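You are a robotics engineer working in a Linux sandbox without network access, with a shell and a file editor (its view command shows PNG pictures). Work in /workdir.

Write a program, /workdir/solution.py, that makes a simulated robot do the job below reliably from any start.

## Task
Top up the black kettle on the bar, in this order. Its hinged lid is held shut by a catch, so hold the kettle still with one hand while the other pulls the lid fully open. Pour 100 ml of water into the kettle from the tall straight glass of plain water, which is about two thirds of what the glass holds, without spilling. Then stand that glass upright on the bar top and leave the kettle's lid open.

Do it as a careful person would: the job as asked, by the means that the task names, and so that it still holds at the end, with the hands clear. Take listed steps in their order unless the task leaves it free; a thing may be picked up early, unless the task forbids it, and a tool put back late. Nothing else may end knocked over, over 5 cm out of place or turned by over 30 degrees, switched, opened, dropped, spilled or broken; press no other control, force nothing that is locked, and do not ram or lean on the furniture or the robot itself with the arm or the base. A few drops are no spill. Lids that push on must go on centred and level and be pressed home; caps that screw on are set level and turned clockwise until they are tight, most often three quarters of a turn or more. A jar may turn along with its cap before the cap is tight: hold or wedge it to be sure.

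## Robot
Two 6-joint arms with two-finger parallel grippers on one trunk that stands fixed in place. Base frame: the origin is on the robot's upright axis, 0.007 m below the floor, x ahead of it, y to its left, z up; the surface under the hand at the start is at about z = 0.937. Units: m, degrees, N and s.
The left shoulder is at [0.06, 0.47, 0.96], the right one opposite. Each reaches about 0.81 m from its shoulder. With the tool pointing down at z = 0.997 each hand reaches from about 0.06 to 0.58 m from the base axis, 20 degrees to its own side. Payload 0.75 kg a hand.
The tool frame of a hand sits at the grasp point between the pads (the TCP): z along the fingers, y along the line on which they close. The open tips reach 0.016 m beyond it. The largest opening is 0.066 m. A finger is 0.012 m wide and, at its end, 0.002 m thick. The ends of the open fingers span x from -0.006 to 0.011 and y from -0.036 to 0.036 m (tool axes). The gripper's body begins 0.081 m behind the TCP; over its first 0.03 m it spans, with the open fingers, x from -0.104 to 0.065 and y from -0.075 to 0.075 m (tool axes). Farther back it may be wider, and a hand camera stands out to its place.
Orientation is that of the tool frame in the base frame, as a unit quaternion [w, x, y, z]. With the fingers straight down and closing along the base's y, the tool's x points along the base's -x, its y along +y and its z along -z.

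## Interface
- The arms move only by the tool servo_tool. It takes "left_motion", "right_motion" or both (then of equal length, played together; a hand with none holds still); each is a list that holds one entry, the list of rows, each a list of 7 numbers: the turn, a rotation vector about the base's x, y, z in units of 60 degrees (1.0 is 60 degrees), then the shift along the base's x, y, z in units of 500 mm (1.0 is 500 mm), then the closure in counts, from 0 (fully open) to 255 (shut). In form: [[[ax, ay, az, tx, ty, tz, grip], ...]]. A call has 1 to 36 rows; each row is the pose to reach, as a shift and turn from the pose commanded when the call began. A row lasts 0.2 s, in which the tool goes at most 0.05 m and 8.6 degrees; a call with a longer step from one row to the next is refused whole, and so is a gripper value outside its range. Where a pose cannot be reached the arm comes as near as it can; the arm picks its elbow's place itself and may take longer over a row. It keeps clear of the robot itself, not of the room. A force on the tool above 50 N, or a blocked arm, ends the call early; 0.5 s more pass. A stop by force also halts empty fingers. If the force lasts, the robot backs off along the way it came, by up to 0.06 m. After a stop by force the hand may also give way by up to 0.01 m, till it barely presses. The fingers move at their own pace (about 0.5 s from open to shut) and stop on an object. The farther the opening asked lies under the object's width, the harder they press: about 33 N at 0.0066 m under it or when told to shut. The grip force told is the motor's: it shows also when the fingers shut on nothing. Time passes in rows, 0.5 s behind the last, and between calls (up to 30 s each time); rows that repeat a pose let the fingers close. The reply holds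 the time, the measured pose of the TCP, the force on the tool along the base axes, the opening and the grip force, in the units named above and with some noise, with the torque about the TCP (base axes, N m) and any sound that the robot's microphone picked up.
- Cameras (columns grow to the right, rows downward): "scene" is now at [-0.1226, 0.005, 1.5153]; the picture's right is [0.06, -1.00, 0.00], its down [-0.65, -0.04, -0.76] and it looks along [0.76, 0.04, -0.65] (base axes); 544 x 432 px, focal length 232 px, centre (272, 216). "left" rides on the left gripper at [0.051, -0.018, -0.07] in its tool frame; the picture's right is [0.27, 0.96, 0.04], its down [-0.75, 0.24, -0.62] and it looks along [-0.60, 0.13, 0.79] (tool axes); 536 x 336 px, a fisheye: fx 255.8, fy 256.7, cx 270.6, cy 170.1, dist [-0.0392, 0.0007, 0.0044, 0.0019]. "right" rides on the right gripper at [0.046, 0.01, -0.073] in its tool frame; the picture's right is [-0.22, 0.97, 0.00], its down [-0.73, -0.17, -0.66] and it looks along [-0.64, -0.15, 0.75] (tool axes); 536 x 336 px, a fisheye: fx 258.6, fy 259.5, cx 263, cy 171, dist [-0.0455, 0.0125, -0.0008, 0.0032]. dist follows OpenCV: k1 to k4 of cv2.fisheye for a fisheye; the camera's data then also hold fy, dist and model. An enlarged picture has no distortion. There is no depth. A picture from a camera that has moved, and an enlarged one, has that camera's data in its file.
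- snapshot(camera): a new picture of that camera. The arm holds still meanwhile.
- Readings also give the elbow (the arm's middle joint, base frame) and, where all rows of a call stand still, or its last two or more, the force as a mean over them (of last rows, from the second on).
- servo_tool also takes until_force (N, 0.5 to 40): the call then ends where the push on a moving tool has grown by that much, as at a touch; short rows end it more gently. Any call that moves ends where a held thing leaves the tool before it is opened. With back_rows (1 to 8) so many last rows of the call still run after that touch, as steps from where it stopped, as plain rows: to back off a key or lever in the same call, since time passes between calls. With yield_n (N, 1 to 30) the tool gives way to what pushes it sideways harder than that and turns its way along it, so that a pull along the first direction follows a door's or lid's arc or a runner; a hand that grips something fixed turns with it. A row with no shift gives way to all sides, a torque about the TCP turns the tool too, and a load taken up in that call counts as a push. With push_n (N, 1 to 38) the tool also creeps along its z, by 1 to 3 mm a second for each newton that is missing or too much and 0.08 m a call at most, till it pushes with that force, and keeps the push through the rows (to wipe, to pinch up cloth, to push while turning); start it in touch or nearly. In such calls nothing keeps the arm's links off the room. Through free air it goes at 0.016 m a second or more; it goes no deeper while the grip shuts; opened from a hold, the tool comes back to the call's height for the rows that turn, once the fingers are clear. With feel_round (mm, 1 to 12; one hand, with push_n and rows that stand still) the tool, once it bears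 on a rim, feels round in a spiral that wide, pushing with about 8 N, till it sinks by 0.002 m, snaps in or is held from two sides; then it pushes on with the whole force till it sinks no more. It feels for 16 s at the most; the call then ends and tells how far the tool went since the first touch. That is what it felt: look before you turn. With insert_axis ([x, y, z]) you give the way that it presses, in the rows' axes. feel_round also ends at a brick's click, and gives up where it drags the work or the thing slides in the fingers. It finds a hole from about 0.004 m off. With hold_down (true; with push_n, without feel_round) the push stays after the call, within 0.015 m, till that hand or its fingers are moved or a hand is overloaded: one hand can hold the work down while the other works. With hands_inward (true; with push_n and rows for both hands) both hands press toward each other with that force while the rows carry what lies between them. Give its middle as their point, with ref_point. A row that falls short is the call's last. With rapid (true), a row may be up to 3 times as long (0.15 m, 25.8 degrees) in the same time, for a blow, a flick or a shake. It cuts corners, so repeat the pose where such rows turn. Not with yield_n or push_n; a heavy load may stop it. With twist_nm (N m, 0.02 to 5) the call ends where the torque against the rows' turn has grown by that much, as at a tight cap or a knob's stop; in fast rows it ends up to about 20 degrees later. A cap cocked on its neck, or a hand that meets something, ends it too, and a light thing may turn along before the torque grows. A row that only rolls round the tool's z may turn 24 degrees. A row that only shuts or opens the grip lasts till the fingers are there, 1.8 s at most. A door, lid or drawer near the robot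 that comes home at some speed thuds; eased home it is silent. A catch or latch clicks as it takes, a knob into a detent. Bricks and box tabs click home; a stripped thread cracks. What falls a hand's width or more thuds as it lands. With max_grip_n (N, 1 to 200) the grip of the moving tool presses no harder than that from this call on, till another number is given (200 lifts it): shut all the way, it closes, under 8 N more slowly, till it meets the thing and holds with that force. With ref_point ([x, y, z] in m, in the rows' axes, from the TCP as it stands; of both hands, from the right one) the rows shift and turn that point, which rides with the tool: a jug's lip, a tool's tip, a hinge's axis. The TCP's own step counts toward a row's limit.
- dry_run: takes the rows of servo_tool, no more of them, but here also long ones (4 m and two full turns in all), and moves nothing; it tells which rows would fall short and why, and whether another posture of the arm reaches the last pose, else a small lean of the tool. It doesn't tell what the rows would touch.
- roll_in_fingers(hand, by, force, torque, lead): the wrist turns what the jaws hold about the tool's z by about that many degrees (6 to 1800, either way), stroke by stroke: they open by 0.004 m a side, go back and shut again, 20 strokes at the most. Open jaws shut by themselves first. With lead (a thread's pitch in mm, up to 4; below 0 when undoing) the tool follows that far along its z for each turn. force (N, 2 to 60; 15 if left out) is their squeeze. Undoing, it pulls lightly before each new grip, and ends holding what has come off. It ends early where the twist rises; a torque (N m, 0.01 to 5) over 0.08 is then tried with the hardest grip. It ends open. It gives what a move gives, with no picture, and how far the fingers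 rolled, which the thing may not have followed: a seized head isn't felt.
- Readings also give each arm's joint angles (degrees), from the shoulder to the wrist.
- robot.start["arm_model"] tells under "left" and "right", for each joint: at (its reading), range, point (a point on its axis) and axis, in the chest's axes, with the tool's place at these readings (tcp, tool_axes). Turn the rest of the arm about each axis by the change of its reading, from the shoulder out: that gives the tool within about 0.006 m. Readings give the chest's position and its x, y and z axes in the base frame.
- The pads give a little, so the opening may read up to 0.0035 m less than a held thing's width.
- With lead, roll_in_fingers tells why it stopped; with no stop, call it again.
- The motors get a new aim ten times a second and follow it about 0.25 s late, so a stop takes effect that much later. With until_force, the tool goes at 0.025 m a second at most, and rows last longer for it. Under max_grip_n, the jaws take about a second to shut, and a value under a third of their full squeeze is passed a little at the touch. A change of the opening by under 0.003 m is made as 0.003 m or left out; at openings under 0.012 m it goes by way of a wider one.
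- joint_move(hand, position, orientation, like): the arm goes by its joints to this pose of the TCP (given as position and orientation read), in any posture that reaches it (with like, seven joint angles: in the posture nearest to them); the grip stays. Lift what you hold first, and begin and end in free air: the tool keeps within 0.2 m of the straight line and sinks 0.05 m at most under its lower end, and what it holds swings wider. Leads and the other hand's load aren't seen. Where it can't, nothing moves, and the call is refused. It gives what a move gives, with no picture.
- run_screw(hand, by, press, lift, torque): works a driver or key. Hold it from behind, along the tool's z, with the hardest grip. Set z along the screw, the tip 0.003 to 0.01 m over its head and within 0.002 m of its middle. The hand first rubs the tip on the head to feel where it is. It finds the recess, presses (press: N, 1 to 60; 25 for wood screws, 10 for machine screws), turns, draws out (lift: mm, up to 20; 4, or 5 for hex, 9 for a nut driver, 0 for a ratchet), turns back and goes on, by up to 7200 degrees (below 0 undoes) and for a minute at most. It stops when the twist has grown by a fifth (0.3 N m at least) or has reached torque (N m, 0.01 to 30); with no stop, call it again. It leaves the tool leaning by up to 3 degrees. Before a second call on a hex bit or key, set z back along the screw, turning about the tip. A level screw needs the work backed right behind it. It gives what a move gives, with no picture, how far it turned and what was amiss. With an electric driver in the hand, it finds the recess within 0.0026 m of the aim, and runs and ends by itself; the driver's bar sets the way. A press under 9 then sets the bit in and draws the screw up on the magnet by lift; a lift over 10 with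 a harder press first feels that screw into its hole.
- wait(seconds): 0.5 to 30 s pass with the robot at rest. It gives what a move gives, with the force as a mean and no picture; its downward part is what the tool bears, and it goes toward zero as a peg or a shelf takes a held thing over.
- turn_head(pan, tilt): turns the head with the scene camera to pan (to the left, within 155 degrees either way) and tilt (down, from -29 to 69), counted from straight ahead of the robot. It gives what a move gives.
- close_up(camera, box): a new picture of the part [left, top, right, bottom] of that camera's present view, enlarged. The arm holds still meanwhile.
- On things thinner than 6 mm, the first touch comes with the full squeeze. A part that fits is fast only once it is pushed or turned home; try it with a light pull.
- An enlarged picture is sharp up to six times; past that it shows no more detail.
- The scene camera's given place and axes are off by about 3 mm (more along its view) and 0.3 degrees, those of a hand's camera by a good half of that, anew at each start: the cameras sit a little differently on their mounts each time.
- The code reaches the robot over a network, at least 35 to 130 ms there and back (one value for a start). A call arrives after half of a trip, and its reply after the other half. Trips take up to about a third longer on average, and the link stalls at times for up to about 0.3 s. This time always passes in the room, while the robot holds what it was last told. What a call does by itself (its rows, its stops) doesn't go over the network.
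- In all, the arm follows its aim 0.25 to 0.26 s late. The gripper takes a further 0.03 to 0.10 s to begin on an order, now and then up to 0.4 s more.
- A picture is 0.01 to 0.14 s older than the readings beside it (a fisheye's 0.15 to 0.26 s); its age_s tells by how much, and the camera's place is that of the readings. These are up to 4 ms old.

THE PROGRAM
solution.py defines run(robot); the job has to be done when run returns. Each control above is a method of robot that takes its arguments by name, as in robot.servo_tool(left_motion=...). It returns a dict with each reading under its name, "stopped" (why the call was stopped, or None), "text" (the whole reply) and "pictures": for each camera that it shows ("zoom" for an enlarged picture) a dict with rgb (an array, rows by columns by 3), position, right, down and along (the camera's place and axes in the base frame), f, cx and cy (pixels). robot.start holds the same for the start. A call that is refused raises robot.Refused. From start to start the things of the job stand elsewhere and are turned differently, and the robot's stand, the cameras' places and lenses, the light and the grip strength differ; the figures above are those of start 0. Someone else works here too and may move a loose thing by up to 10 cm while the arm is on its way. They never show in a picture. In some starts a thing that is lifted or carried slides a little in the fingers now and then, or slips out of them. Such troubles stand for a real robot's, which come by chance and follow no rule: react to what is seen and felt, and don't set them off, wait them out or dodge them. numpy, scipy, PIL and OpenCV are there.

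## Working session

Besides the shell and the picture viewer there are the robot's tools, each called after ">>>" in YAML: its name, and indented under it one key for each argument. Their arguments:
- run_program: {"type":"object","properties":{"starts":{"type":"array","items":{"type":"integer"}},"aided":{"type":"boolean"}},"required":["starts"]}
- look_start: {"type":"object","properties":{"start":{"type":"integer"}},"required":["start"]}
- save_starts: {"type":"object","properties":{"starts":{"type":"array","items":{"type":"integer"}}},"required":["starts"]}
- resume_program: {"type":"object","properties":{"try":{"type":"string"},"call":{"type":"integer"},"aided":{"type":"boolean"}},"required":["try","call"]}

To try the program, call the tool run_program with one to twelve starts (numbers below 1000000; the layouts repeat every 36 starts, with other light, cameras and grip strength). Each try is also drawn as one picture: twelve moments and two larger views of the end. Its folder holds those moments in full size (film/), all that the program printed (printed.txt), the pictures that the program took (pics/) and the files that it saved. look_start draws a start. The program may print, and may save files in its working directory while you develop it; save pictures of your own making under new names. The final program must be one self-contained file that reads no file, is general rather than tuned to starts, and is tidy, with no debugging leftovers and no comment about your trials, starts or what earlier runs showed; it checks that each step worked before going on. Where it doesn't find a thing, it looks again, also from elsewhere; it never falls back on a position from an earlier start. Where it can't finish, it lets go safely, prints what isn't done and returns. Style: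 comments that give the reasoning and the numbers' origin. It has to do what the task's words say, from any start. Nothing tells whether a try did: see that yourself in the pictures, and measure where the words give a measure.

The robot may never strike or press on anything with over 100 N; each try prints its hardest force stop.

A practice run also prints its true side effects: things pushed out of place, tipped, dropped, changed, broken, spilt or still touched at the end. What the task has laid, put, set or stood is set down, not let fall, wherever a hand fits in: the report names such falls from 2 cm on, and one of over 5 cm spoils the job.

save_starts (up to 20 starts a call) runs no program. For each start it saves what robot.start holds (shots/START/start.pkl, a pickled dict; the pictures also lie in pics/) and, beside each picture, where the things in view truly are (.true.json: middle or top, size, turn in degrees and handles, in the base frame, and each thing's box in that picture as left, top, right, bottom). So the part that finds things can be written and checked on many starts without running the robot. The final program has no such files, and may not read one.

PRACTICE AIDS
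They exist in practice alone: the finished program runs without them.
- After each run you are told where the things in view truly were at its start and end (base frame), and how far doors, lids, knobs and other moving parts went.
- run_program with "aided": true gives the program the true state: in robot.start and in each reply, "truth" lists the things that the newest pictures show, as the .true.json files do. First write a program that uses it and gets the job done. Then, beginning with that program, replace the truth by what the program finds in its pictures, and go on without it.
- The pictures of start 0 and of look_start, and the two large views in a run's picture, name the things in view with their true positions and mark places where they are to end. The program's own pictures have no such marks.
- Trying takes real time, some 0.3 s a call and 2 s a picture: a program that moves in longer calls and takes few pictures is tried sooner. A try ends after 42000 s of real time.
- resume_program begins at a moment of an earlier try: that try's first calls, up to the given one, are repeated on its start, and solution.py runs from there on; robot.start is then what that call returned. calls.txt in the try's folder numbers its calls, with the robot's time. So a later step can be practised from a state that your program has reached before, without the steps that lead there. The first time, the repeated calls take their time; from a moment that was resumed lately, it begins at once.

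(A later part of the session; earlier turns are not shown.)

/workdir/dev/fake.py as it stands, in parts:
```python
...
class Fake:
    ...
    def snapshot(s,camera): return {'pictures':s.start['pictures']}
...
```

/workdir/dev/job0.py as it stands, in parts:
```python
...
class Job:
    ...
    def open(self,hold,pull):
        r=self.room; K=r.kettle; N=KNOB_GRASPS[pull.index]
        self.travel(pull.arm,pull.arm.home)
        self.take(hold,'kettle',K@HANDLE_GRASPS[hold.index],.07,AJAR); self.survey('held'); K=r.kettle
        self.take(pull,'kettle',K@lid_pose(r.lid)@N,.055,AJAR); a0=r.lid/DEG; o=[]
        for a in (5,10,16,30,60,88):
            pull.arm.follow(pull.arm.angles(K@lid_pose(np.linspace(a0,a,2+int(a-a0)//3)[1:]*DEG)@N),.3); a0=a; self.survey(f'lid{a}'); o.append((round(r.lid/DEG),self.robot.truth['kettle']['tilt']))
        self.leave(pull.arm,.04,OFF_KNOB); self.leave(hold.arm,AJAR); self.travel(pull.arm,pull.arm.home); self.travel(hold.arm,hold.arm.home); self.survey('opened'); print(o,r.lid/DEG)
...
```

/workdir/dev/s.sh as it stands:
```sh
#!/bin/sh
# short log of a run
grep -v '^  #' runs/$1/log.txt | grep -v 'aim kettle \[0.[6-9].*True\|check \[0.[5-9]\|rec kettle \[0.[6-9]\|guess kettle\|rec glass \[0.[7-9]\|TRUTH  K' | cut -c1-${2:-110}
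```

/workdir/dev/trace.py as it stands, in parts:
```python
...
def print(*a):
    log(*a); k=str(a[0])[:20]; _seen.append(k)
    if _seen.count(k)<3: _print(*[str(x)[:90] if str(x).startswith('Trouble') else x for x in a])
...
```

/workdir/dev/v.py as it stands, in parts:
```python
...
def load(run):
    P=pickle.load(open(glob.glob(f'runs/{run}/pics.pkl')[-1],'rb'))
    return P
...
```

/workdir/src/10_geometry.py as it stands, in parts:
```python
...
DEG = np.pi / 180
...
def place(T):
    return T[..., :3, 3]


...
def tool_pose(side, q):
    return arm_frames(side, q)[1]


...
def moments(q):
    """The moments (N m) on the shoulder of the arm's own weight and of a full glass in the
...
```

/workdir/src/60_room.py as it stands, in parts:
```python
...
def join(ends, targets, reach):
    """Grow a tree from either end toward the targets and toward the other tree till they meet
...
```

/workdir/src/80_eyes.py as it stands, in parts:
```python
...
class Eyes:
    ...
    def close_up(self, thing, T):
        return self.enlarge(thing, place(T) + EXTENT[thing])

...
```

```bash
cd /workdir && awk '/LEAD kettle right \(180,-0,z0.13\) 0.92 \[21/,/OPEN right/' runs/032_start30/log.txt | cut -c1-170; echo ......; awk '/LEAD kettle left \(130/,/OPEN left/' runs/032_start30/log.txt | cut -c1-170; cat dev/spy.py | head -60
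```

```text
LEAD kettle right (180,-0,z0.13) 0.92 [21 -46 1 -88]
  #221 r t549.4 [0.487 -0.444 1.278] F [1 2 7] gap 0.0655 0.0  
  #222 r t550.7 [0.474 -0.388 1.335] F [-2 1 2] gap 0.0655 0.1  
  #223 r t558.5 [0.504 -0.246 1.090] F [-17 0 -0] gap 0.0655 0.1  
  #224 r t559.7 [0.487 -0.246 1.064] F [-10 0 2] gap 0.0655 0.1  
P46 check [0.69] 259 [1 -1 -4 -0] lid 82/82.0 tilt 0
P47 aim kettle [0.77, 0.73] 136 True right [-0.2 0.2 -0.1 -0.3 1.4 0.2] [-3.9 -2.7 -4.0] 
  #228 r t564.5 [0.485 -0.182 1.067] F [-18 -5 1] gap 0.0655 0.1  
P48 aim kettle [0.75, 0.75] 156 True right [-0.2 0.2 -0.1 -0.4 1.5 0.1] [-4.0 -4.2 -5.5] 
  #231 r t567.8 [0.486 -0.181 1.068] F [-9 -2 2] gap 0.0455 0.0  
  #232 r t568.8 [0.485 -0.171 1.069] F [-17 -5 -1] gap 0.0455 0.1  
  #233 r t570.9 [0.484 -0.110 1.070] F [-17 -7 0] gap 0.0455 0.1  
  #234 r t572.6 [0.484 -0.110 1.070] F [-3 -5 3] gap 0.0151 24.3  
  #235 r t580.5 [0.384 -0.136 1.070] F [13 10 -9] gap 0.0151 25.0  
  #236 r t588.4 [0.339 -0.048 1.068] F [-2 -20 1] gap 0.0151 24.8  
  #237 r t589.4 [0.338 -0.041 1.068] F [-2 -20 2] gap 0.0151 24.7  
  #238 r t591.4 [0.338 -0.041 1.068] F [-0 -2 -1] gap 0.0461 0.1  
  #239 r t594.4 [0.238 -0.046 1.069] F [1 11 -5] gap 0.0461 0.1  
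  #240 r t596.1 [0.238 -0.046 1.068] F [1 -2 -1] gap 0.0661 0.0  
  #241 r t602.2 [0.346 -0.010 1.196] F [8 15 1] gap 0.0661 0.0  
  #242 r t603.5 [0.291 0.006 1.144] F [5 10 2] gap 0.0661 0.0  
  #243 r t611.4 [0.277 -0.413 1.149] F [2 2 -8] gap 0.0661 0.1  
  #244 r t613.2 [0.221 -0.468 1.160] F [1 2 -10] gap 0.0661 0.0  
P49 rec kettle [0.57] 167 True [8 -2 -4 -0] lid 0/2.9 tilt 0
P50 rec glass [0.76] 167 True [0 -3 -0] level 29.0
SLID err [-27 23 -0 32]
OPEN right (200,12,z0.09) 0.99 (110,22,z0.23) 0.91
......
LEAD kettle left (130,-0,z0.10) 0.83 [-28 -47 -0 -93]
  #295 l t738.5 [0.336 0.045 1.229] F [-6 10 -6] gap 0.0658 0.0  
  #296 l t739.7 [0.327 0.020 1.233] F [-5 8 -1] gap 0.0658 0.0  
  #297 l t741.0 [0.378 0.054 1.287] F [-6 7 -2] gap 0.0658 0.0  
  #298 l t748.9 [0.268 -0.096 1.057] F [-0 17 0] gap 0.0658 0.1  
  #299 l t750.2 [0.246 -0.093 1.031] F [0 17 2] gap 0.0658 0.1  
P59 check [0.65] 233 [1 -2 -3 -1] lid 82/82.0 tilt 0
P60 aim kettle [0.69, 0.69] 166 True left [0.0 0.5 -0.3 0.4 1.1 -2.8] [0.2 1.6 -1.2] 
  #303 l t755.5 [0.310 -0.110 1.034] F [-2 2 2] gap 0.0658 0.0  
P61 aim kettle [0.69, 0.68] 172 True left [-0.0 0.5 -0.3 0.2 1.2 -2.7] [-1.6 2.4 -1.8] 
  #306 l t758.9 [0.310 -0.110 1.034] F [-2 13 1] gap 0.0458 0.0  
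  #307 l t760.1 [0.323 -0.112 1.032] F [-4 21 -0] gap 0.0458 0.0  
  #308 l t761.2 [0.323 -0.113 1.041] F [-0 1 -7] gap 0.0458 0.0  
  #309 l t763.4 [0.382 -0.128 1.035] F [-8 26 0] gap 0.0458 0.2  
  #310 l t764.4 [0.382 -0.128 1.035] F [-7 24 1] gap 0.0458 0.0  
  #311 l t765.4 [0.382 -0.128 1.035] F [-8 25 1] gap 0.0458 0.0  
  #312 l t766.4 [0.382 -0.128 1.035] F [-7 26 0] gap 0.0458 0.1  
  #313 l t767.5 [0.382 -0.128 1.035] F [-7 25 2] gap 0.0458 0.0  
  #314 l t768.7 [0.382 -0.128 1.035] F [-6 26 -0] gap 0.0162 24.7  
  #315 l t776.5 [0.323 -0.013 1.037] F [4 -16 -7] gap 0.0151 24.8  
  #316 l t783.7 [0.375 0.084 1.034] F [-17 4 2] gap 0.0154 25.1  
  #317 l t784.9 [0.382 0.089 1.034] F [-15 3 1] gap 0.0154 25.3  
  #318 l t785.9 [0.382 0.089 1.034] F [11 -9 -6] gap 0.0154 25.3  
  #319 l t786.9 [0.381 0.090 1.034] F [12 -9 -10] gap 0.0154 25.4  
  #320 l t787.9 [0.382 0.091 1.034] F [12 -8 -13] gap 0.0154 24.6  
  #321 l t789.1 [0.385 0.094 1.048] F [2 -2 -7] gap 0.0464 0.1  
  #322 l t792.2 [0.414 0.188 1.046] F [-14 1 1] gap 0.0464 0.0  
  #323 l t793.4 [0.414 0.189 1.046] F [-9 0 2] gap 0.0661 0.1  
  #324 l t798.9 [0.586 0.396 1.243] F [10 -0 -1] gap 0.0661 0.1  
  #325 l t800.2 [0.587 0.465 1.196] F [12 -1 -1] gap 0.0661 0.1  
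  #326 l t806.2 [0.220 0.470 1.160] F [7 -2 7] gap 0.0661 0.1  
P62 rec kettle [0.64] 239 True [1 -2 -4 -0] lid 0/2.9 tilt 0
P63 rec glass [0.76] 166 True [-1 -3 0] level 29.9
SLID err [-3 -13 -0 -1]
OPEN left (180,12,z0.12) 1.0 (250,16,z0.23) 0.52
import pickle as _pk
_print=print
def log(*a):
    with np.printoptions(precision=4,suppress=True,linewidth=250), open('log.txt','a') as f: _print(*a,file=f)
def fm(a,k=1): return '['+' '.join(f'{x:.{k}f}' for x in np.ravel(a))+']'
class Spy:
    def __init__(s,r):
        s.r=r; s.start=r.start; s.Refused=r.Refused; s.n=0; s.truth={}; s.last={}; s.all=[]; s.note('start',{},r.start)
    def note(s,name,kw,r):
        s.last.update({k:v for k,v in r.items() if k.startswith(('left_','right_'))})
        for t in r.get('truth',[]): s.truth[t['name']]=t
        s.all.append((name,{k:v for k,v in r.items() if k!='pictures'},dict(s.truth),dict(s.last)))
        if name in('servo_tool','joint_move'):
            h=kw.get('hand') or ('left' if 'left_motion' in kw else 'right')
            x={k:v for k,v in r.items() if not k.startswith(('left_','right_','chest','head','left joints','right joints')) and 'mean' not in k and k not in('time','text','pictures','truth','stopped')}
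            log(f"  #{s.n} {h[0]} t{r['time']}",fm(r[h+'_position'],3),'F',fm(r[h+'_contact_force'],0),'gap',r[h+'_finger_gap'],r[h+'_finger_force'],(r['stopped'] or '')[:90],{k:v for k,v in x.items() if k!='stops so far'} or '')
    def __getattr__(s,name):
        def f(**kw):
            s.n+=1; r=getattr(s.r,name)(**kw); s.note(name,kw,r); return r
        return f
    def K(s):
        k=s.truth['kettle']; return shift(*k['centre'][:2],k['foot_top_z'][0])@turn(Z,k['yaw']*DEG)@shift(-0.0305)
    def G(s):
        k=s.truth['tall glass']; return shift(*k['centre'][:2],k['foot_top_z'][0])
    def zoom(s,P,z=4,tag=''):
        p=s.start['pictures']['scene'] if not hasattr(s,'_sc') or callable(s._sc) else s._sc
        u=View(p).pixels(np.array(P)); w=np.array([272,216])/z; u=np.clip(u,w,[544,432]-w)
        r=s.close_up(camera='scene',box=[int(round(x)) for x in (*(u-w),*(u+w))]); s.tell(tag); return r['pictures']['zoom']
    def tell(s,tag=''):
        if 'kettle' not in s.truth: return
        k=s.truth['kettle']; g=s.truth.get('tall glass',{})
        log('TRUTH',tag,'K',k['centre'],k['yaw'],k['tilt'],'lid',s.truth['kettle lid']['now'],'G',g.get('centre'),g.get('tilt'))
    def save(s): _pk.dump(s.all,open('log.pkl','wb'))
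```

```bash
cd /workdir && grep -n -A14 'def lead' src_v2/90_job.py; grep -n -B2 -A22 'def clear_hands' src_v2/90_job.py; cat src/30_kettle.py | head -60
```

```text
186:    def lead(self, way, thing, steps_back):
187-        """Slide a thing over the bar along a way."""
188-        self.take(way, thing, steps_back)
189-        tools = getattr(self.room, thing) @ way.poses[3:-2]
190-        way.arm.glide_through(tools, 0.15 if thing == "glass" else 0.3)
191-        way.arm.settle(tools[-1])
192-        if thing == "glass":
193-            self.room.glass = tools[-1] @ inverse(way.poses[3])
194-
195-    def open_lid(self, hold, pull):
196-        """The soft arm's aim runs up to 3 cm ahead before the catch gives. On the lid's arc that
197-        would be a sideways pull, which tips the kettle, so the first pull goes straight up."""
198-        self.take(hold, "kettle", BACK)
199-        self.take(pull, "kettle", OFF_KNOB)
200-        arm, kettle, shut = pull.arm, self.room.kettle, pull.arm.tool
154-            raise Trouble(f"the {arm.side} fingers shut to {1000 * arm.gap:.0f} mm at the {thing}")
155-
156:    def clear_hands(self):
157-        """Set down what is carried, let go, the hand that came last first, and draw back."""
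158-        while self.engaged:
159-            arm, opening, steps_back = self.engaged[-1]
160-            if arm.load is not None and arm.gap > GLASS_GAP / 2:
161-                try:
162-                    self.set_down(arm, place(self.room.glass))
163-                except Trouble:  # even a stalled arm can still go down
164-                    self.set_down(arm, place(arm.tool @ arm.load))
165-            arm.load, self.room.carried = None, False
166-            self.engaged.pop()
167-            arm.grip(opening)
168-            for T in arm.tool @ steps_back:
169-                arm.glide_to(T, 0.3)
170-        for arm in self.arms:
171-            if arm.closure:
172-                arm.grip(WIDE)
173-            if sweep(arm.q - arm.rest) > 0.04:
174-                self.travel(arm, arm.rest)
175-
176-    def move_kettle(self, way, steps_back=BACK):
177-        """Slide the kettle along a way. Where there is none, more room may give one."""
178-        if way:
# ---------------------------------------------------------------- the kettle
# Its frame: the origin under the middle of its foot, x toward the handle, z up. The sizes (m)
# were fitted to enlarged pictures from all sides; the curves are given by their corners.
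BODY = [(0.0743, 0), (0.0773, 0), (0.0773, 0.003), (0.0786, 0.0065), (0.0786, 0.0225),
        (0.0692, 0.11), (0.061, 0.18), (0.0586, 0.192)]
LID = [(0.0571, 0.1963), (0.0591, 0.1963), (0.0591, 0.2014), (0.0551, 0.2039),
       (0.03, 0.2055), (0.001, 0.2091)]
KNOB_SIDE = [(0.0055, 0.208), (0.0055, 0.2185), (0.0055, 0.2195), (0.0118, 0.2195),
             (0.0118, 0.2267), (0.001, 0.2267)]
HANDLE = [(0.061, 0, 0.1777), (0.0928, 0, 0.1806), (0.1048, 0, 0.1806), (0.1223, 0, 0.1629),
          (0.1223, 0, 0.1509), (0.127, 0, 0.0778), (0.127, 0, 0.0658), (0.1162, 0, 0.047),
          (0.078, 0, 0.0372)]
HANDLE_RADIUS = 0.0111
RIM_RADIUS, RIM_HEIGHT = 0.0589, 0.1964
LID_FRONT = -0.0425  # the lid is cut off straight here, which leaves the spout open
HINGE = np.array([0.061, 0, 0.199])
KNOB = np.array([-0.0126, 0, 0.223])
FULLY_OPEN = 82 * DEG


def lid_pose(angle):
    return shift(*HINGE) @ turn(Y, angle) @ shift(*-HINGE)


def to_body(p):
    wall = norm(p[..., :2]) - np.interp(p[..., 2], [0.015, 0.11, 0.19], [0.0786, 0.0692, 0.059])
    spout = to_segment(p, (-0.045, 0, 0.16), (-0.066, 0, 0.186)) - 0.011
    return np.minimum(to_corner(wall, p[..., 2] - RIM_HEIGHT), spout)


def to_handle(p):
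    bars = (HANDLE[0], HANDLE[2]), HANDLE[2:4], (HANDLE[3], HANDLE[6]), HANDLE[7:9]
    return np.min([to_segment(p, a, b) for a, b in bars], 0) - HANDLE_RADIUS


def to_lid(p):
    off = norm(p[..., :2])
    return to_corner(np.maximum(off - RIM_RADIUS, LID_FRONT - p[..., 0]),
                     np.maximum(RIM_HEIGHT - p[..., 2], p[..., 2] - 0.209 + 0.1 * off))


def to_knob(p):
    return to_corner(norm((p - KNOB)[..., :2]) - 0.011, np.abs(p[..., 2] - KNOB[2]) - 0.003)


def to_switch(p):
    """The on-off tab sticks out at the foot, 60 degrees round from the handle: a wide berth."""
    return to_segment(p, (0.04, -0.07, 0.022), (0.056, -0.098, 0.022)) - 0.025


def to_kettle(p, lid=0.0):
    on_lid = carry(lid_pose(-lid), p)
    return np.min([to_body(p), to_handle(p), to_lid(on_lid), to_knob(on_lid)], 0)


def kettle_parts():
    around = circle(160)
    spout = around * 0.0207 * np.exp(-(wrap(bearing(around) - np.pi) / 0.293) ** 2)[:, None]
    body = lathe(rounded(BODY, 110), 160)
    body += spout * np.maximum(0, (body[..., 2:] - 0.151) / 0.043) ** 2
```

```bash
cd /workdir && sed -n '313,330p' runs/032_start30/calls.txt | cut -c1-100; grep -n -A32 '^def freedoms' src/20_vision.py; cat > solution.py <<'E'
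def run(robot):
    r=robot.snapshot(camera='scene')
    print([(t['name'],t.get('now'),t.get('tilt')) for t in r.get('truth',[]) if 'kettle' in t['name']])
E
```

```text
313 767.5 s servo_tool
314 768.7 s servo_tool
315 776.5 s servo_tool
316 783.7 s servo_tool
317 784.9 s servo_tool
318 785.9 s servo_tool
319 786.9 s servo_tool
320 787.9 s servo_tool
321 789.1 s servo_tool
322 792.2 s servo_tool
323 793.4 s servo_tool
324 798.9 s servo_tool
325 800.2 s joint_move
326 806.2 s servo_tool
327 806.4 s close_up
328 811.3 s close_up
329 819.4 s servo_tool
330 819.5 s close_up
210:def freedoms(shifts, turns, about=np.zeros(3)):
211-    """Rows for fit(): shifts (m) along and turns (degrees) round the shape's axes at a point."""
212-    spins = np.diag(np.broadcast_to(turns, 3)) * DEG
213-    rows = np.r_[np.c_[np.diag(np.broadcast_to(shifts, 3)), np.zeros((3, 3))],
214-                 np.c_[np.cross(about, spins), spins]]
215-    return rows[rows.any(1)]
216-
217-
```

>>> resume_program:
  try: "032_start30"
  call: 320
  aided: true

```text
start 30: the program ran to its end; ended at 788 s after 1 calls; force stops 0; side effects: kettle was pushed out of place; kettle is still touched; picture: runs/033_start30/film.png
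truly, at the start (base frame, m): kettle middle [0.523, 0.033, 1.035], turned 33.0 degrees; kettle lid middle [0.499, 0.019, 1.135], turned to -0.0 degrees (shut 0.0, open 82.0); tall glass middle [0.549, 0.245, 1.012], turned 46.0 degrees; bar top top [0.686, 0.189, 0.937], turned -91.0 degrees; light switch rocker middle [0.533, -0.567, 1.3], turned to 7.0 degrees (shut -7.0, open 7.0); plug middle [0.466, -0.805, 0.933], turned -91.0 degrees
truly, at the end (base frame, m): kettle middle [0.448, 0.036, 1.036], turned 122.0 degrees; kettle lid middle [0.43, 0.056, 1.194], turned to 81.8 degrees (shut 0.0, open 82.0); tall glass middle [0.549, 0.243, 1.012], turned 46.0 degrees; bar top top [0.686, 0.189, 0.937], turned -91.0 degrees; kettle switch middle [0.519, 0.107, 0.962], turned to 0.0 degrees (shut 0.0, open 14.0); light switch rocker middle [0.533, -0.567, 1.3], turned to 7.0 degrees (shut -7.0, open 7.0); right bar cupboard drawer middle [0.552, -0.107, 0.784], slid to 0.0 (shut 0.0, open 0.455)
truly, parts that move: kettle lid turns from 0 (shut) to 82 (open) degrees: -0 at the start, -0 to 82 on the way, 81.8 at the end; light switch rocker turns from -7 (shut) to 7 (open) degrees: 7 at the start, 7 to 7 on the way, 7 at the end; right bar cupboard drawer slides from 0 (shut) to 455 (open) mm: 0 at the start, 0 to 0 on the way, 0 at the end; gift box lid turns from 0 (shut) to 170 (open) degrees: -0 at the start, -0 to -0 on the way, -0 at the end; top left bar cupboard drawer slides from 0 (shut) to 455 (open) mm: 0 at the start, 0 to 0 on the way, 0 at the end; second left bar cupboard drawer slides from 0 (shut) to 455 (open) mm: 0 at the start, 0 to 0 on the way, 0 at the end; kettle switch turns from 0 (shut) to 14 (open) degrees: 0 at the start,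 0 to 0 on the way, 0 at the end
[('kettle', None, 2), ('kettle lid', 81.8, None), ('kettle switch', 0.0, None)]
```

```bash
cd /workdir && cat solution.py | head -5
```

```text
def run(robot):
    r=robot.snapshot(camera='scene')
    print([(t['name'],t.get('now'),t.get('tilt')) for t in r.get('truth',[]) if 'kettle' in t['name']])
```

>>> resume_program:
  try: "032_start30"
  call: 323
  aided: true

```text
start 30: the program ran to its end; ended at 794 s after 1 calls; force stops 0; side effects: kettle was pushed out of place; highball does not stay where it was left; picture: runs/034_start30/film.png
truly, at the start (base frame, m): kettle middle [0.523, 0.033, 1.035], turned 33.0 degrees; kettle lid middle [0.499, 0.019, 1.135], turned to -0.0 degrees (shut 0.0, open 82.0); tall glass middle [0.549, 0.245, 1.012], turned 46.0 degrees; bar top top [0.686, 0.189, 0.937], turned -91.0 degrees; light switch rocker middle [0.533, -0.567, 1.3], turned to 7.0 degrees (shut -7.0, open 7.0); plug middle [0.466, -0.805, 0.933], turned -91.0 degrees
truly, at the end (base frame, m): kettle middle [0.453, 0.034, 1.035], turned 121.0 degrees; kettle lid middle [0.467, 0.01, 1.138], turned to 2.9 degrees (shut 0.0, open 82.0); tall glass middle [0.549, 0.243, 1.012], turned 46.0 degrees; bar top top [0.686, 0.189, 0.937], turned -91.0 degrees; kettle switch middle [0.524, 0.105, 0.959], turned to 0.0 degrees (shut 0.0, open 14.0); light switch rocker middle [0.533, -0.567, 1.3], turned to 7.0 degrees (shut -7.0, open 7.0); right bar cupboard drawer middle [0.552, -0.107, 0.784], slid to 0.0 (shut 0.0, open 0.455); top left bar cupboard drawer middle [0.567, 0.493, 0.784], slid to 0.0 (shut 0.0, open 0.455); mixing glass middle [0.847, 0.296, 1.011], turned -46.0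 degrees
truly, parts that move: kettle lid turns from 0 (shut) to 82 (open) degrees: -0 at the start, -0 to 81.8 on the way, 2.9 at the end; light switch rocker turns from -7 (shut) to 7 (open) degrees: 7 at the start, 7 to 7 on the way, 7 at the end; kettle switch turns from 0 (shut) to 14 (open) degrees: 0 at the start, 0 to 0 on the way, 0 at the end; right bar cupboard drawer slides from 0 (shut) to 455 (open) mm: 0 at the start, 0 to 0 on the way, 0 at the end; top left bar cupboard drawer slides from 0 (shut) to 455 (open) mm: 0 at the start, 0 to 0 on the way, 0 at the end
[('kettle', None, 0), ('kettle lid', 2.9, None), ('kettle switch', 0.0, None)]
```

```bash
cd /workdir; cat dev/a3.py; python dev/a3.py 032_start30:36 032_start30:39 032_start30:42; dev/s.sh 032_start12 120 | grep -v 'gauge\|aim glass\|guess' | head -90
```

```text
exec(open('dev/v.py').read().split("if __name__")[0])
ims=[]
for a in sys.argv[1:]:
    run,i=a.split(':'); p=load(run)[int(i)]; v,sh,r=mk(p); T=p['fit'][0]
    im=v.picture['rgb'].copy()
    for u in v.pixels(carry(T,v.visible(sh,T,14)[:,:3])): cv2.circle(im,tuple(np.int32(u.round())),1,(255,0,0),-1)
    ims.append(im[:,110:480])
cv2.imwrite('pics/a.png',np.vstack([np.hstack(ims[i:i+3]) for i in range(0,len(ims),3)])[...,::-1])
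LEAD kettle right (160,-0,z0.13) 0.91 [-20 -35 0 -60]
P8 rec glass [0.69] 135 True [0 0 -4] level 72.5
SLID err [-9 8 0 -2]
OPEN left (120,-0,z0.10) 0.8 (220,30,z0.23) 0.79
CATCH 6 1 33 0 0.1
CATCH 9 1 40 1 0.2
TRUTH pulled K [0.544, -0.101, 1.029] -157.0 17 lid 57.9 G [0.572, 0.075, 0.998] 0
OPEN left (130,-0,z0.10) 0.82 (220,22,z0.23) 0.72
P22 aim kettle [0.55, 0.61] 65 True right [-0.1 0.1 0.2 0.3 -1.3 5.2] [-1.2 -1.1 1.3] 
CATCH 6 3 10 0 5.0
Trouble: stopped in row 26 (right hand): the arm was blocked; the commanded pose is now the measured one
LEAD kettle right (180,12,z0.12) 1.0 [71 11 -0 5]
SLID err [-6 6 1 -1]
OPEN left (110,-0,z0.10) 0.76 (230,22,z0.23) 0.75
P35 aim kettle [0.54, 0.61] 68 True right [-0.1 0.4 0.3 0.2 -0.4 5.1] [2.0 -1.6 4.2] 
CATCH 6 3 19 0 4.7
TRUTH pulled K [0.528, -0.108, 1.023] -157.0 3 lid 82.0 G [0.572, 0.075, 0.998] 0
OPEN left (120,12,z0.09) 0.87 (220,30,z0.23) 0.79
CATCH 6 5 32 0 6.4
TRUTH pulled K [0.539, -0.099, 1.025] -157.0 6 lid 82.0 G [0.572, 0.075, 0.998] 0
OPEN left (120,-0,z0.10) 0.8 (220,22,z0.23) 0.58
CATCH 6 3 35 0 5.9
Trouble: stopped in row 25 (right hand): the arm was blocked; the commanded pose is now the measured one
LEAD kettle right (200,12,z0.12) 0.99 [57 9 -0 -2]
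SLID err [-6 4 0 -0]
OPEN left (110,-0,z0.10) 0.76 (220,30,z0.23) 0.74
CATCH 6 1 22 0 5.0
CATCH 9 6 13 0 8.1
TRUTH pulled K [0.532, -0.101, 1.025] -156.0 6 lid 82.0 G [0.572, 0.075, 0.998] 0
OPEN left (120,-0,z0.10) 0.8 (230,22,z0.23) 0.65
CATCH 6 4 25 0 6.1
TRUTH pulled K [0.543, -0.096, 1.024] -157.0 4 lid 82.0 G [0.572, 0.075, 0.998] 0
LEAD glass left (300,26,z0.04) 1.0 [-26 122 0 0]
SLID err [-1 1 0 0]
LEAD kettle right (140,-0,z0.13) 0.78 [-6 -132 -0 91]
P83 rec kettle [0.21] -17 False [47 -123 -4 -92] lid 82/81.8 tilt 0
SLID err [-1 -2 0 1]
FILL left (270,18,z0.06) 0.91
POUR [300 70] 0.032
LEVEL 70.1 expected 71.6
TIPPED 76.1 lip [-10 19 269]
LEVEL 49.1 expected 49.7
TIPPED 80.4 lip [-6 13 268]
LEVEL 34.4 expected 33.1
LEAD kettle right (140,12,z0.12) 0.95 [170 -20 -0 -31]
P104 rec kettle [0.19] -27 False [-54 163 -4 31] lid 82/82.0 tilt 0
SLID err [-0 -2 1 1]
Done: about 96 ml poured.
r-60 O O r5 O O O r-2 O O Gl r91 Pl r-31 [70.1 49.1 34.4] scene [71.6 35.6]
```

View /workdir/pics/a.png

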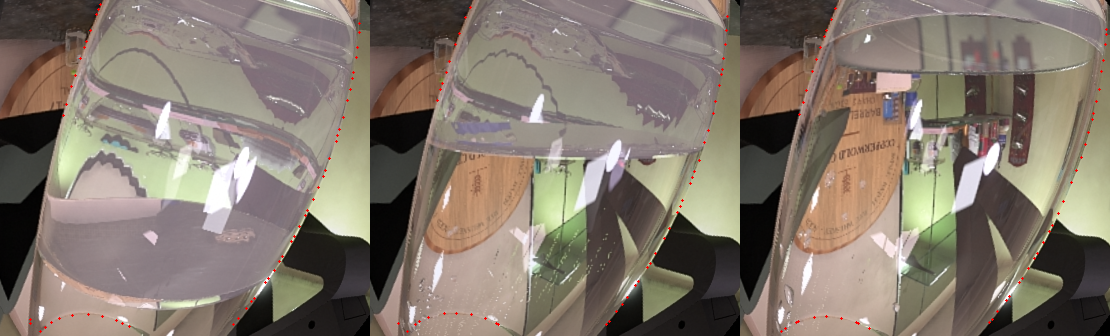

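```bash
cd /workdir && for f in runs/02[2-9]*/log.txt runs/03*/log.txt; do l=$(tail -1 $f | grep -o '\[[0-9. ]*\] scene.*' | grep -v '^\[\]'); [ -n "$l" ] && echo $(dirname $f | cut -c6-) $l $(grep 'LEVEL' $f | awk '{print $4}' | tr '\n' ' ') slides $(grep gauge $f | grep -o 'slip \[[^]]*\]' | awk '{gsub(/]/,"",$4); if ($4*$4>1) printf "%s ",$4}') all $(awk '/FILL/{exit} /rec glass.*True/{printf "%s ",$NF}' $f | cut -c1-40); done; awk '/OPEN left \(120,-0,z0.10\) 0.8 \(220,30/{f=1} f&&/TRUTH pulled/{print; exit} f' runs/032_start12/log.txt | grep -v '^P\|TRUTH  K' | tail -14 | cut -c1-120
```

```text
023_start23 [71.0 53.0 33.5] scene [72.8 36.5] 72.8 50.6 34.0 slides 1.1 1.2 -1.3 all 72.8 73.7 72.8 72.8 72.2 72.8
023_start35 [69.8 50.0 34.4] scene [72.8 33.5] 73.4 49.4 32.8 slides 3.1 2.9 1.9 1.3 -16.4 -9.3 -2.5 -1.4 -3.0 -1.8 -4.0 all 71.9 72.8 72.8
026_start1 [71.6 53.3 35.6] scene [72.5 35.3] 72.5 51.2 34.6 slides 2.1 -1.2 -1.1 -2.3 1.2 all 72.2 72.5 72.5 72.5 72.5 72.5 72.5
026_start24 [69.2 48.5 33.2] scene [72.8 34.4] 72.8 48.8 32.2 slides 1.4 2.1 2.2 1.3 all 73.4 72.8
026_start5 [69.5 44.3 31.4] scene [72.2 32.6] 72.2 49.1 32.5 slides 3.2 -1.5 -1.7 2.2 all 72.2 72.2 71.9 72.2 72.2 72.2 72.2 72.2
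026_start9 [69.8 48.5 33.8] scene [73.1 34.7] 73.1 49.4 32.8 slides 3.9 -7.1 -5.1 1.6 1.8 all 72.8 72.5 72.5 72.5 72.5 72.5 73.1
028_start1 [70.1 51.8 32.0] scene [72.5 37.1] 72.5 49.7 33.1 slides 2.0 2.7 -3.1 all 72.2 72.5 72.5 72.5 72.5
028_start15 [70.4 52.7 34.4] scene [73.1 37.7] 73.1 50.0 33.4 slides 1.6 all 73.1 72.5 73.1
028_start20 [71.6 53.0 35.3] scene [72.8 35.9] 72.8 51.2 34.6 slides 1.8 1.8 -1.5 all 73.4 73.1 73.1 72.8 73.1 72.8
028_start30 [71.6 61.7 34.7] scene [72.8 28.7] 72.8 51.2 34.6 slides -6.3 5.8 -7.2 3.9 all 72.8 72.5 72.8 72.8 72.8 72.8 72.8 72.8
029_start18 [71.6 53.3 35.6] scene [73.4 36.5] 73.4 51.2 34.6 slides all 73.4 73.4 73.4 73.4
029_start30 [72.5 79.4 44.0 41.6] scene [72.8 41.6] 72.8 52.1 35.5 35.5 slides 9.2 -3.7 -4.6 1.9 all 72.8 72.5 72.8 72.8 72.8 72.8 72.8 72.8
032_start12 [70.1 49.1 34.4] scene [71.6 35.6] 71.6 49.7 33.1 slides all 72.5 72.5 72.2 72.2 72.2 72.5 72.5 72.5
032_start2 [72.8 55.4 35.3] scene [73.1 34.7] 73.1 52.4 35.8 slides 3.9 all 72.5 72.8 72.8 72.8 72.8 72.8 72.8 72.5
032_start22 [70.4 50.6 32.6] scene [72.2 31.4] 72.2 50.0 33.4 slides all 72.8 73.4 72.8 72.5 73.4 72.2
032_start30 [65.6 47.0 27.2] scene [72.8 29.6] 72.8 45.2 28.6 slides -5.2 all 72.8 72.8 72.8 72.8 72.8 72.8
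032_start33 [71.0 52.1 32.9] scene [71.9 33.2] 71.9 50.6 34.0 slides all 72.2 71.9 71.9
  #56 r t125.2 [0.579 -0.089 1.145] F [-23 -13 -9] gap 0.0465 0.0  
  #57 r t126.2 [0.581 -0.087 1.148] F [-24 -13 -13] gap 0.0465 0.0  
  #58 r t127.2 [0.580 -0.088 1.144] F [27 15 10] gap 0.0465 0.0  
  #59 r t128.3 [0.580 -0.089 1.145] F [15 10 2] gap 0.0206 33.4  
  #60 l t129.7 [0.464 -0.158 1.016] F [10 -9 7] gap 0.0168 32.6  
  #61 r t131.1 [0.579 -0.089 1.145] F [-19 -8 -26] gap 0.0206 32.9  
CATCH 6 1 33 0 0.1
  #62 l t132.5 [0.464 -0.158 1.016] F [13 -6 9] gap 0.0168 32.8  
  #63 r t133.8 [0.579 -0.089 1.146] F [-24 -10 -31] gap 0.0206 33.1  
CATCH 9 1 40 1 0.2
  #65 l t134.7 [0.468 -0.156 1.017] F [-8 18 4] gap 0.0164 33.3  
  #66 r t142.6 [0.553 -0.102 1.174] F [25 14 -1] gap 0.0203 32.8  
  #67 r t149.2 [0.496 -0.126 1.189] F [-22 -19 9] gap 0.0203 33.2  
TRUTH pulled K [0.544, -0.101, 1.029] -157.0 17 lid 57.9 G [0.572, 0.075, 0.998] 0
```

```bash
cd /workdir && grep -n 'OPEN\|pulled\|blocked' runs/032_start12/log.txt | cut -c1-60 | head -20; awk '/OPEN left \(130/{f=1} f&&/LEAD/{exit} f' runs/032_start12/log.txt | tail -24 | cut -c1-130; cat > dev/a11.py <<'E'
import sys,pickle,glob
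exec(''.join(open(f).read() for f in sorted(glob.glob('src/*.py'))))
np.set_printoptions(precision=1,suppress=True,linewidth=200)
for run in sys.argv[1:]:
  M=pickle.load(open(f'runs/{run}/moves.pkl','rb'))
  for i,(side,q,aims,laden,cl,F) in enumerate(M):
    T=tool_pose(side,q)
    if cl==255 and not laden and T[2,3]>1.135:
        print(i,side[0],q/DEG,'lag',(q-aims[-1])/DEG,(place(T)-place(tool_pose(side,aims[-1])))*1e3,'M %.1f'%moments(q)[0],np.array(F))
E
python dev/a11.py 032_start12
```

```text
32:OPEN left (120,-0,z0.10) 0.8 (220,30,z0.23) 0.79
67:TRUTH pulled K [0.544, -0.101, 1.029] -157.0 17 lid 57.9 
82:OPEN left (130,-0,z0.10) 0.82 (220,22,z0.23) 0.72
110:  #113 r t257.9 [0.530 -0.099 1.193] F [-1 0 -1] gap 0.0
111:Trouble: stopped in row 26 (right hand): the arm was blo
148:OPEN left (110,-0,z0.10) 0.76 (230,22,z0.23) 0.75
181:TRUTH pulled K [0.528, -0.108, 1.023] -157.0 3 lid 82.0 
196:OPEN left (120,12,z0.09) 0.87 (220,30,z0.23) 0.79
228:TRUTH pulled K [0.539, -0.099, 1.025] -157.0 6 lid 82.0 
243:OPEN left (120,-0,z0.10) 0.8 (220,22,z0.23) 0.58
272:  #280 r t640.9 [0.517 -0.108 1.192] F [9 5 0] gap 0.020
273:Trouble: stopped in row 25 (right hand): the arm was blo
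311:OPEN left (110,-0,z0.10) 0.76 (220,30,z0.23) 0.74
345:TRUTH pulled K [0.532, -0.101, 1.025] -156.0 6 lid 82.0 
360:OPEN left (120,-0,z0.10) 0.8 (230,22,z0.23) 0.65
391:TRUTH pulled K [0.543, -0.096, 1.024] -157.0 4 lid 82.0 
  #108 r t240.5 [0.608 -0.072 1.147] F [-0 2 5] gap 0.0203 32.9  
  #109 l t241.9 [0.493 -0.132 1.016] F [9 -6 8] gap 0.0161 32.7  
  #110 r t243.4 [0.608 -0.072 1.149] F [4 1 -9] gap 0.0203 33.1  
CATCH 6 3 10 0 5.0
  #111 l t244.2 [0.495 -0.132 1.016] F [-9 15 3] gap 0.0161 32.7  
  #112 r t252.1 [0.576 -0.084 1.183] F [22 15 2] gap 0.0203 33.1  
  #113 r t257.9 [0.530 -0.099 1.193] F [-1 0 -1] gap 0.0203 33.5 stopped in row 26 (right hand): the arm was blocked; the commande
Trouble: stopped in row 26 (right hand): the arm was blocked; the commanded pose is now the measured one
  #114 r t259.0 [0.531 -0.100 1.194] F [8 4 0] gap 0.0462 0.1  
  #115 r t260.8 [0.501 -0.126 1.207] F [17 10 -2] gap 0.0462 0.0  
  #116 r t262.8 [0.478 -0.166 1.183] F [17 8 -2] gap 0.0462 0.1  
  #117 l t264.8 [0.510 -0.122 1.008] F [-0 -1 1] gap 0.0458 0.0  
  #118 l t268.4 [0.418 -0.075 1.034] F [11 -21 -5] gap 0.0458 0.1  
  #119 l t269.6 [0.418 -0.075 1.034] F [8 -17 -4] gap 0.0658 0.2  
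  #120 l t270.4 [0.419 -0.073 1.028] F [4 -10 -1] gap 0.0658 0.0  
  #121 l t278.2 [0.409 0.446 1.138] F [12 -6 4] gap 0.0658 0.0  
  #122 l t283.1 [0.215 0.472 1.160] F [2 -2 -10] gap 0.0658 0.0  
  #123 r t284.2 [0.478 -0.167 1.183] F [16 7 -3] gap 0.0661 0.0  
  #124 r t285.0 [0.476 -0.167 1.182] F [7 3 4] gap 0.0661 0.0  
  #125 r t289.7 [0.559 -0.348 1.241] F [0 1 -9] gap 0.0661 0.1  
  #126 r t290.9 [0.554 -0.376 1.165] F [6 0 -4] gap 0.0661 0.1  
  #127 r t296.5 [0.214 -0.470 1.162] F [1 2 -10] gap 0.0661 0.0  
P23 rec kettle [0.61] 203 True [1 0 -4 -1] lid 0/2.9 tilt 0
P24 rec glass [0.7] 137 True [-1 0 -3] level 72.2
32 r [  27.6   28.7   51.9 -141.6  -50.6  129.6] lag [ 0.1  2.4  0.6 -0.   0.2 -0.1] [  7.3   4.4 -31.2] M 7.9 [14.6 10.2  1.6]
34 r [  27.7   28.6   51.8 -141.9  -50.9  129.8] lag [ 0.4  3.8  1.9 -0.8 -1.   0.6] [  7.5   9.1 -60.3] M 7.8 [-18.7  -7.5 -26.2]
36 r [  27.8   28.7   51.3 -142.6  -51.4  130.1] lag [ 0.6  4.3  2.  -1.6 -1.7  1. ] [  7.7  10.5 -69.4] M 7.8 [-23.5 -10.4 -31.2]
38 r [ 28.   20.3  99.7 -30.9 -75.3 -19.6] lag [-0.8 -0.1  1.3 -0.3  1.1  6.4] [  6.2  -5.1 -11.3] M 6.6 [-21.5 -19.    9.4]
62 r [  28.    32.4   50.6 -134.1  -40.6  124.3] lag [ 0.2  0.4 -0.4 -0.6 -0.4  0.3] [-0.4  2.3 -4. ] M 8.2 [-0.4  2.4  5. ]
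64 r [  28.1   32.5   49.9 -134.7  -41.1  123.8] lag [ 0.5  4.   1.4 -1.  -1.1 -0.1] [  8.4  11.4 -62.1] M 8.2 [ 3.5  1.1 -9.3]
104 r [  23.9   29.8   54.2 -121.2  -55.8  107.9] lag [ 0.1  0.4  0.7 -0.4 -0.3  0.1] [ -0.6   1.2 -11.3] M 7.9 [-27.2  -9.8  -4.8]
106 r [  24.    29.8   53.6 -121.8  -56.2  107.4] lag [ 0.4  3.8  1.4 -1.3 -0.9 -0. ] [  8.5   8.4 -55.6] M 7.9 [ -8.7  -4.  -16.6]
108 r [ 23.3  23.   92.8 -47.1 -82.2 -19.1] lag [-0.4  0.1  1.  -1.2  0.3  2.5] [  1.2  -0.5 -10.3] M 6.9 [-15.8  -9.6   0.6]
135 r [  28.3   28.3   52.2 -141.4  -49.8  128.6] lag [ 0.1  0.7  0.1 -0.5 -0.4  0.4] [  1.2   0.8 -10.6] M 7.8 [-20.3 -11.1  -2.5]
137 r [  28.4   28.3   51.4 -142.   -50.3  127.8] lag [ 0.4  3.9  1.2 -1.  -1.2 -0.4] [  8.1   9.3 -56.2] M 7.8 [-19.2  -8.2 -24.3]
139 r [ 29.   20.2  99.9 -30.7 -76.2 -21.9] lag [-0.1 -0.1  1.2 -0.3  0.9  4.7] [ 1.2  0.3 -9.1] M 6.6 [-21.3 -14.8   6.3]
164 r [  27.5   29.9   55.2 -128.2  -42.2  117. ] lag [-0.1  0.7  0.6  0.  -0.1 -0. ] [  1.9   0.2 -12. ] M 8.0 [-4.9 -3.8  2.3]
166 r [  27.5   30.    54.3 -128.8  -42.9  116.1] lag [ 0.4  4.1  1.1 -1.1 -1.3 -0.5] [  8.2  10.3 -59.5] M 8.0 [-24.1  -8.3 -23.8]
204 r [  28.2   26.2   55.9 -139.3  -48.9  125.7] lag [-0.1  0.5  0.4 -0.5 -0.3  0.5] [ 1.3 -0.7 -9.6] M 7.7 [-23.2 -12.8  -4.3]
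206 r [  28.2   26.    55.8 -139.5  -49.2  124.7] lag [ 0.4  3.6  2.  -0.7 -1.  -0.6] [  7.    8.8 -58.4] M 7.6 [-10.8  -4.  -18.4]
208 r [  28.3   26.    55.1 -139.7  -49.5  124. ] lag [ 0.5  4.1  1.8 -1.  -1.5 -1.2] [  7.2  10.9 -63.6] M 7.6 [ -1.2   0.4 -13.1]
210 r [ 28.6  19.3 101.5 -31.2 -77.6 -20.9] lag [-0.3 -0.3  1.1 -0.   1.1  5.4] [ 3.3 -2.2 -7.7] M 6.5 [-20.9 -17.    7.7]
236 r [  24.8   34.1   47.9 -122.3  -54.7  109.7] lag [-0.1  2.8  1.1 -0.2 -0.1 -0.2] [  9.7   3.  -40.2] M 8.2 [-1.7 -0.9 -3.2]
238 r [  24.8   34.2   46.7 -123.   -55.4  108.7] lag [ 0.3  4.   0.9 -1.4 -1.3 -0.5] [  9.3   8.6 -56.5] M 8.2 [-14.8  -5.9 -19.8]
240 r [ 24.1  26.   88.1 -46.  -80.2 -19.6] lag [-0.4 -0.1  0.7 -0.8  0.5  1.9] [ 2.3 -1.7 -6.5] M 7.2 [-14.4  -9.6   2.9]
```

```bash
cd /workdir && for r in 032_start30 032_start22 032_start2 032_start33 031_start30 029_start18 028_start20 028_start15 028_start1; do echo == $r; grep 'OPEN\|pulled\|CATCH\|Trouble' runs/$r/log.txt | sed 's/K \[[^]]*\]//; s/ G .*//' | cut -c1-70 | tr '\n' ';' | cut -c1-520; echo; [ -f runs/$r/moves.pkl ] && python dev/a11.py $r | awk '{n=$1; if (p!="" && n-pn>3) print p; p=$0; pn=n} END{print p}' | cut -c1-140; done
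```

```text
== 032_start30
OPEN left (180,12,z0.12) 1.0 (260,16,z0.23) 0.86;CATCH 6 1 13 0 0.1;CATCH 9 1 16 0 0.1;CATCH 12 1 21 1 0.1;CATCH 15 7 23 0 5.7;TRUTH pulled  122.0 0 lid 82.0;OPEN right (200,12,z0.09) 0.99 (110,22,z0.23) 0.91;CATCH 6 2 12 0 3.8;CATCH 9 5 17 0 6.3;TRUTH pulled  -143.0 1 lid 82.0;OPEN left (180,12,z0.12) 1.0 (250,16,z0.23) 0.52;CATCH 6 1 9 0 3.8;CATCH 9 3 17 0 5.2;CATCH 12 4 19 0 6.6;CATCH 15 7 25 0 8.6;TRUTH pulled  120.0 2 lid 82.0;

53 r [ 71.3  32.7  56.6 -98.5  56.3  14.4] lag [-0.6 -0.3 -0.3  1.  -0.2  1.8] [ 5.6 -4.6  2.2] M 8.1 [5.9 3.5 7.4]
153 l [-70.5  30.2  65.9 119.8  45.6 -38.5] lag [ 0.2 -0.4 -0.1 -0.6  0.2 -1.8] [2.5 4.2 5.1] M 8.0 [ 4.3 -4.7 11.4]
208 r [  70.1   38.    53.5 -109.9   59.7   25.8] lag [-0.7 -0.1 -0.1  0.9  0.6  3.6] [ 7.7 -7.4 -0.1] M 8.5 [4.3 6.2 9.8]
== 032_start22
OPEN left (180,-0,z0.10) 0.71 (240,22,z0.23) 0.92;CATCH 6 2 13 0 1.2;CATCH 9 4 20 0 3.5;TRUTH pulled  120.0 1 lid 82.0;

51 r [  59.4  -18.8  138.  -132.1   76.6   60. ] lag [ 0.  -0.5 -0.5  0.  -0.8  1.4] [-0.2  0.9  3.8] M 2.6 [ 6.3  3.8 12. ]
== 032_start2
OPEN left (160,-0,z0.10) 0.91 (290,22,z0.23) 0.88;CATCH 6 0 25 0 0.1;CATCH 9 0 16 0 0.1;CATCH 12 0 25 0 0.2;CATCH 15 0 22 0 0.1;CATCH 18 16 20 0 14.0;Trouble: row 1 steps farther than a row can; nothing moved;Trouble: the left hand fell short;OPEN left (150,12,z0.09) 0.89 (260,22,z0.23) 0.9;CATCH 6 4 18 0 5.9;TRUTH pulled  162.0 2 lid 82.0;

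76 r [  9.5  16.   70.2  64.   83.4 -85.6] lag [ 2.6  3.7  1.5 -2.3  1.7 -0.3] [ -2.2  18.  -46.9] M 6.3 [ -7.4   6.6 -17.2]
100 r [ 30.  -17.  122.4 -45.8 -31.2 -35.4] lag [-0.4  1.6 -0.2 -0.9  0.6  2.7] [  8.9   1.5 -13.6] M 3.4 [13.3  8.9  2.5]
== 032_start33
OPEN right (190,12,z0.12) 1.0 (100,16,z0.23) 0.86;CATCH 6 0 16 0 0.2;CATCH 9 1 14 0 0.2;CATCH 12 3 21 0 2.6;CATCH 15 4 22 0 3.6;CATCH 18 6 25 0 4.7;CATCH 21 7 28 0 5.9;CATCH 24 10 28 0 8.8;TRUTH pulled  -117.0 2 lid 82.0;

46 l [-84.5  32.6  58.9  96.4  75.4 -17.7] lag [ 0.5  0.   0.1 -1.1  0.2 -2. ] [ 5.2  2.6 -4.7] M 7.9 [-2.1 27.5 -4.3]
== 031_start30

== 029_start18
OPEN left (120,12,z0.09) 0.88 (240,22,z0.23) 0.92;CATCH 6 [0 -0 -0] 0.0201 0 0.0;CATCH 12 [-2 -1 0] 0.0201 0 0.0;CATCH 18 [1 -2 12] 0.0201 0 9.2;TRUTH pulled  -157.0 2 lid 82.0;

33 r [ 21.4  15.3  98.2 -52.1 -82.2 -16.2] lag [ 0.2 -0.   0.2 -0.1  0.5  2.5] [ 0.   1.6 -1.8] M 6.2 [3.7 3.  8.8]
== 028_start20
OPEN left (180,12,z0.12) 1.0 (260,16,z0.23) 0.86;CATCH 6 [0 0 0] 0.0221 0 0.1;CATCH 12 [3 0 7] 0.0216 0 4.6;CATCH 18 [3 0 8] 0.0216 0 5.7;CATCH 24 [5 0 13] 0.0211 0 9.4;CATCH 30 [6 0 15] 0.0209 0 11.4;CATCH 36 [7 1 20] 0.0204 0 15.8;TRUTH pulled  116.0 0 lid 82.0;

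47 r [ 74.3  30.1  62.6 -96.1  67.7  17.8] lag [-0.5  0.2  0.4  1.5  0.1  1.1] [ 5.3 -3.  -9.4] M 7.8 [ -3.3 -20.3  -4.2]
== 028_start15
OPEN left (170,12,z0.09) 0.99 (240,22,z0.23) 0.92;CATCH 6 [0 1 1] 0.0223 0 0.0;CATCH 12 [0 1 1] 0.0223 0 0.1;CATCH 18 [1 1 1] 0.0223 1 0.1;CATCH 24 [3 2 6] 0.0223 2 0.1;CATCH 30 [4 1 11] 0.0223 3 0.2;CATCH 36 [6 1 15] 0.022 4 0.2;CATCH 42 [6 -1 33] 0.0191 2 23.8;TRUTH pulled  134.0 2 lid 81.3;OPEN left (170,12,z0.09) 1.0 (240,22,z0.23) 0.92;CATCH 6 [2 0 4] 0.0227 0 6.2;CATCH 12 [3 0 8] 0.0227 0 8.8;CATCH 18 [4 0 11] 0.0227 0 11.4;TRUTH pulled  124.0 0 lid 82.0;

23 r [  66.1   16.1   94.8 -138.8   64.2   54.5] lag [ 0.1 -0.5 -0.5 -0.9 -0.4  0.1] [-3.1  0.9  9.5] M 6.5 [ 5.7 10.3 15.2]
164 r [  70.8   22.    86.4 -127.9   74.8   42.4] lag [-0.2 -0.2 -0.1  0.8 -0.4  0.9] [ 2.6 -1.9  0. ] M 6.9 [0.4 0.3 6.5]
== 028_start1
OPEN left (200,-0,z0.10) 0.91 (250,16,z0.23) 0.46;CATCH 6 [-0 1 1] 0.0227 0 0.1;CATCH 12 [-1 2 1] 0.0227 0 0.1;CATCH 18 [1 2 6] 0.0227 2 0.2;CATCH 24 [1 2 7] 0.0227 2 0.2;CATCH 30 [5 4 22] 0.0218 0 16.1;TRUTH pulled  95.0 0 lid 82.0;

36 r [  63.4   40.1   51.  -109.1   75.5   21.1] lag [-0.1 -0.   0.2  0.3  0.4  0.6] [ 0.7 -1.9 -2. ] M 8.4 [0.1 2.  5.6]
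```

```bash
cd /workdir && sed -n '224,230p' runs/032_start12/log.txt | cut -c1-100; ls runs/032_start12/pics | grep png | awk -F_ '$1>215 && $1<240' | tr '\n' ' '; cat > solution.py <<'E'
import numpy as np, cv2
def run(robot):
    ims=[]
    def tell(tag):
        r=robot.close_up(camera='scene',box=[270,130,406,238]); ims.append(r['pictures']['zoom']['rgb'])
        t={t['name']:t for t in r.get('truth',[])}
        print(tag,t['kettle']['tilt'],t['kettle lid']['now'],end='; ')
    tell('0')
    for side in('right','left'):
        for f in (20,12,8,5,3,2,1):
            r=robot.servo_tool(**{side+'_motion':[[[0,0,0,0,0,0,255]]]},max_grip_n=f); tell(f"{f} {r[side+'_finger_force']} {r[side+'_finger_gap']} t{r['time']}")
        robot.servo_tool(**{side+'_motion':[[[0,0,0,0,0,0,77]]*2]},max_grip_n=200); tell('open')
    cv2.imwrite('o.png',ims[0][...,::-1])
E
```

```text
CATCH 6 5 32 0 6.4
  #231 l t517.1 [0.464 -0.152 1.008] F [-9 17 3] gap 0.0168 33.1  
  #232 r t524.9 [0.540 -0.100 1.187] F [18 10 3] gap 0.0206 32.9  
  #233 r t531.3 [0.487 -0.120 1.192] F [-21 -15 6] gap 0.0206 32.9  
TRUTH pulled K [0.539, -0.099, 1.025] -157.0 6 lid 82.0 G [0.572, 0.075, 0.998] 0
  #235 r t532.5 [0.486 -0.118 1.194] F [-13 -6 2] gap 0.0458 0.1  
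  #236 r t534.3 [0.458 -0.141 1.188] F [16 11 -3] gap 0.0458 0.0  
223_zoom.png 238_zoom.png 239_zoom.png 
```

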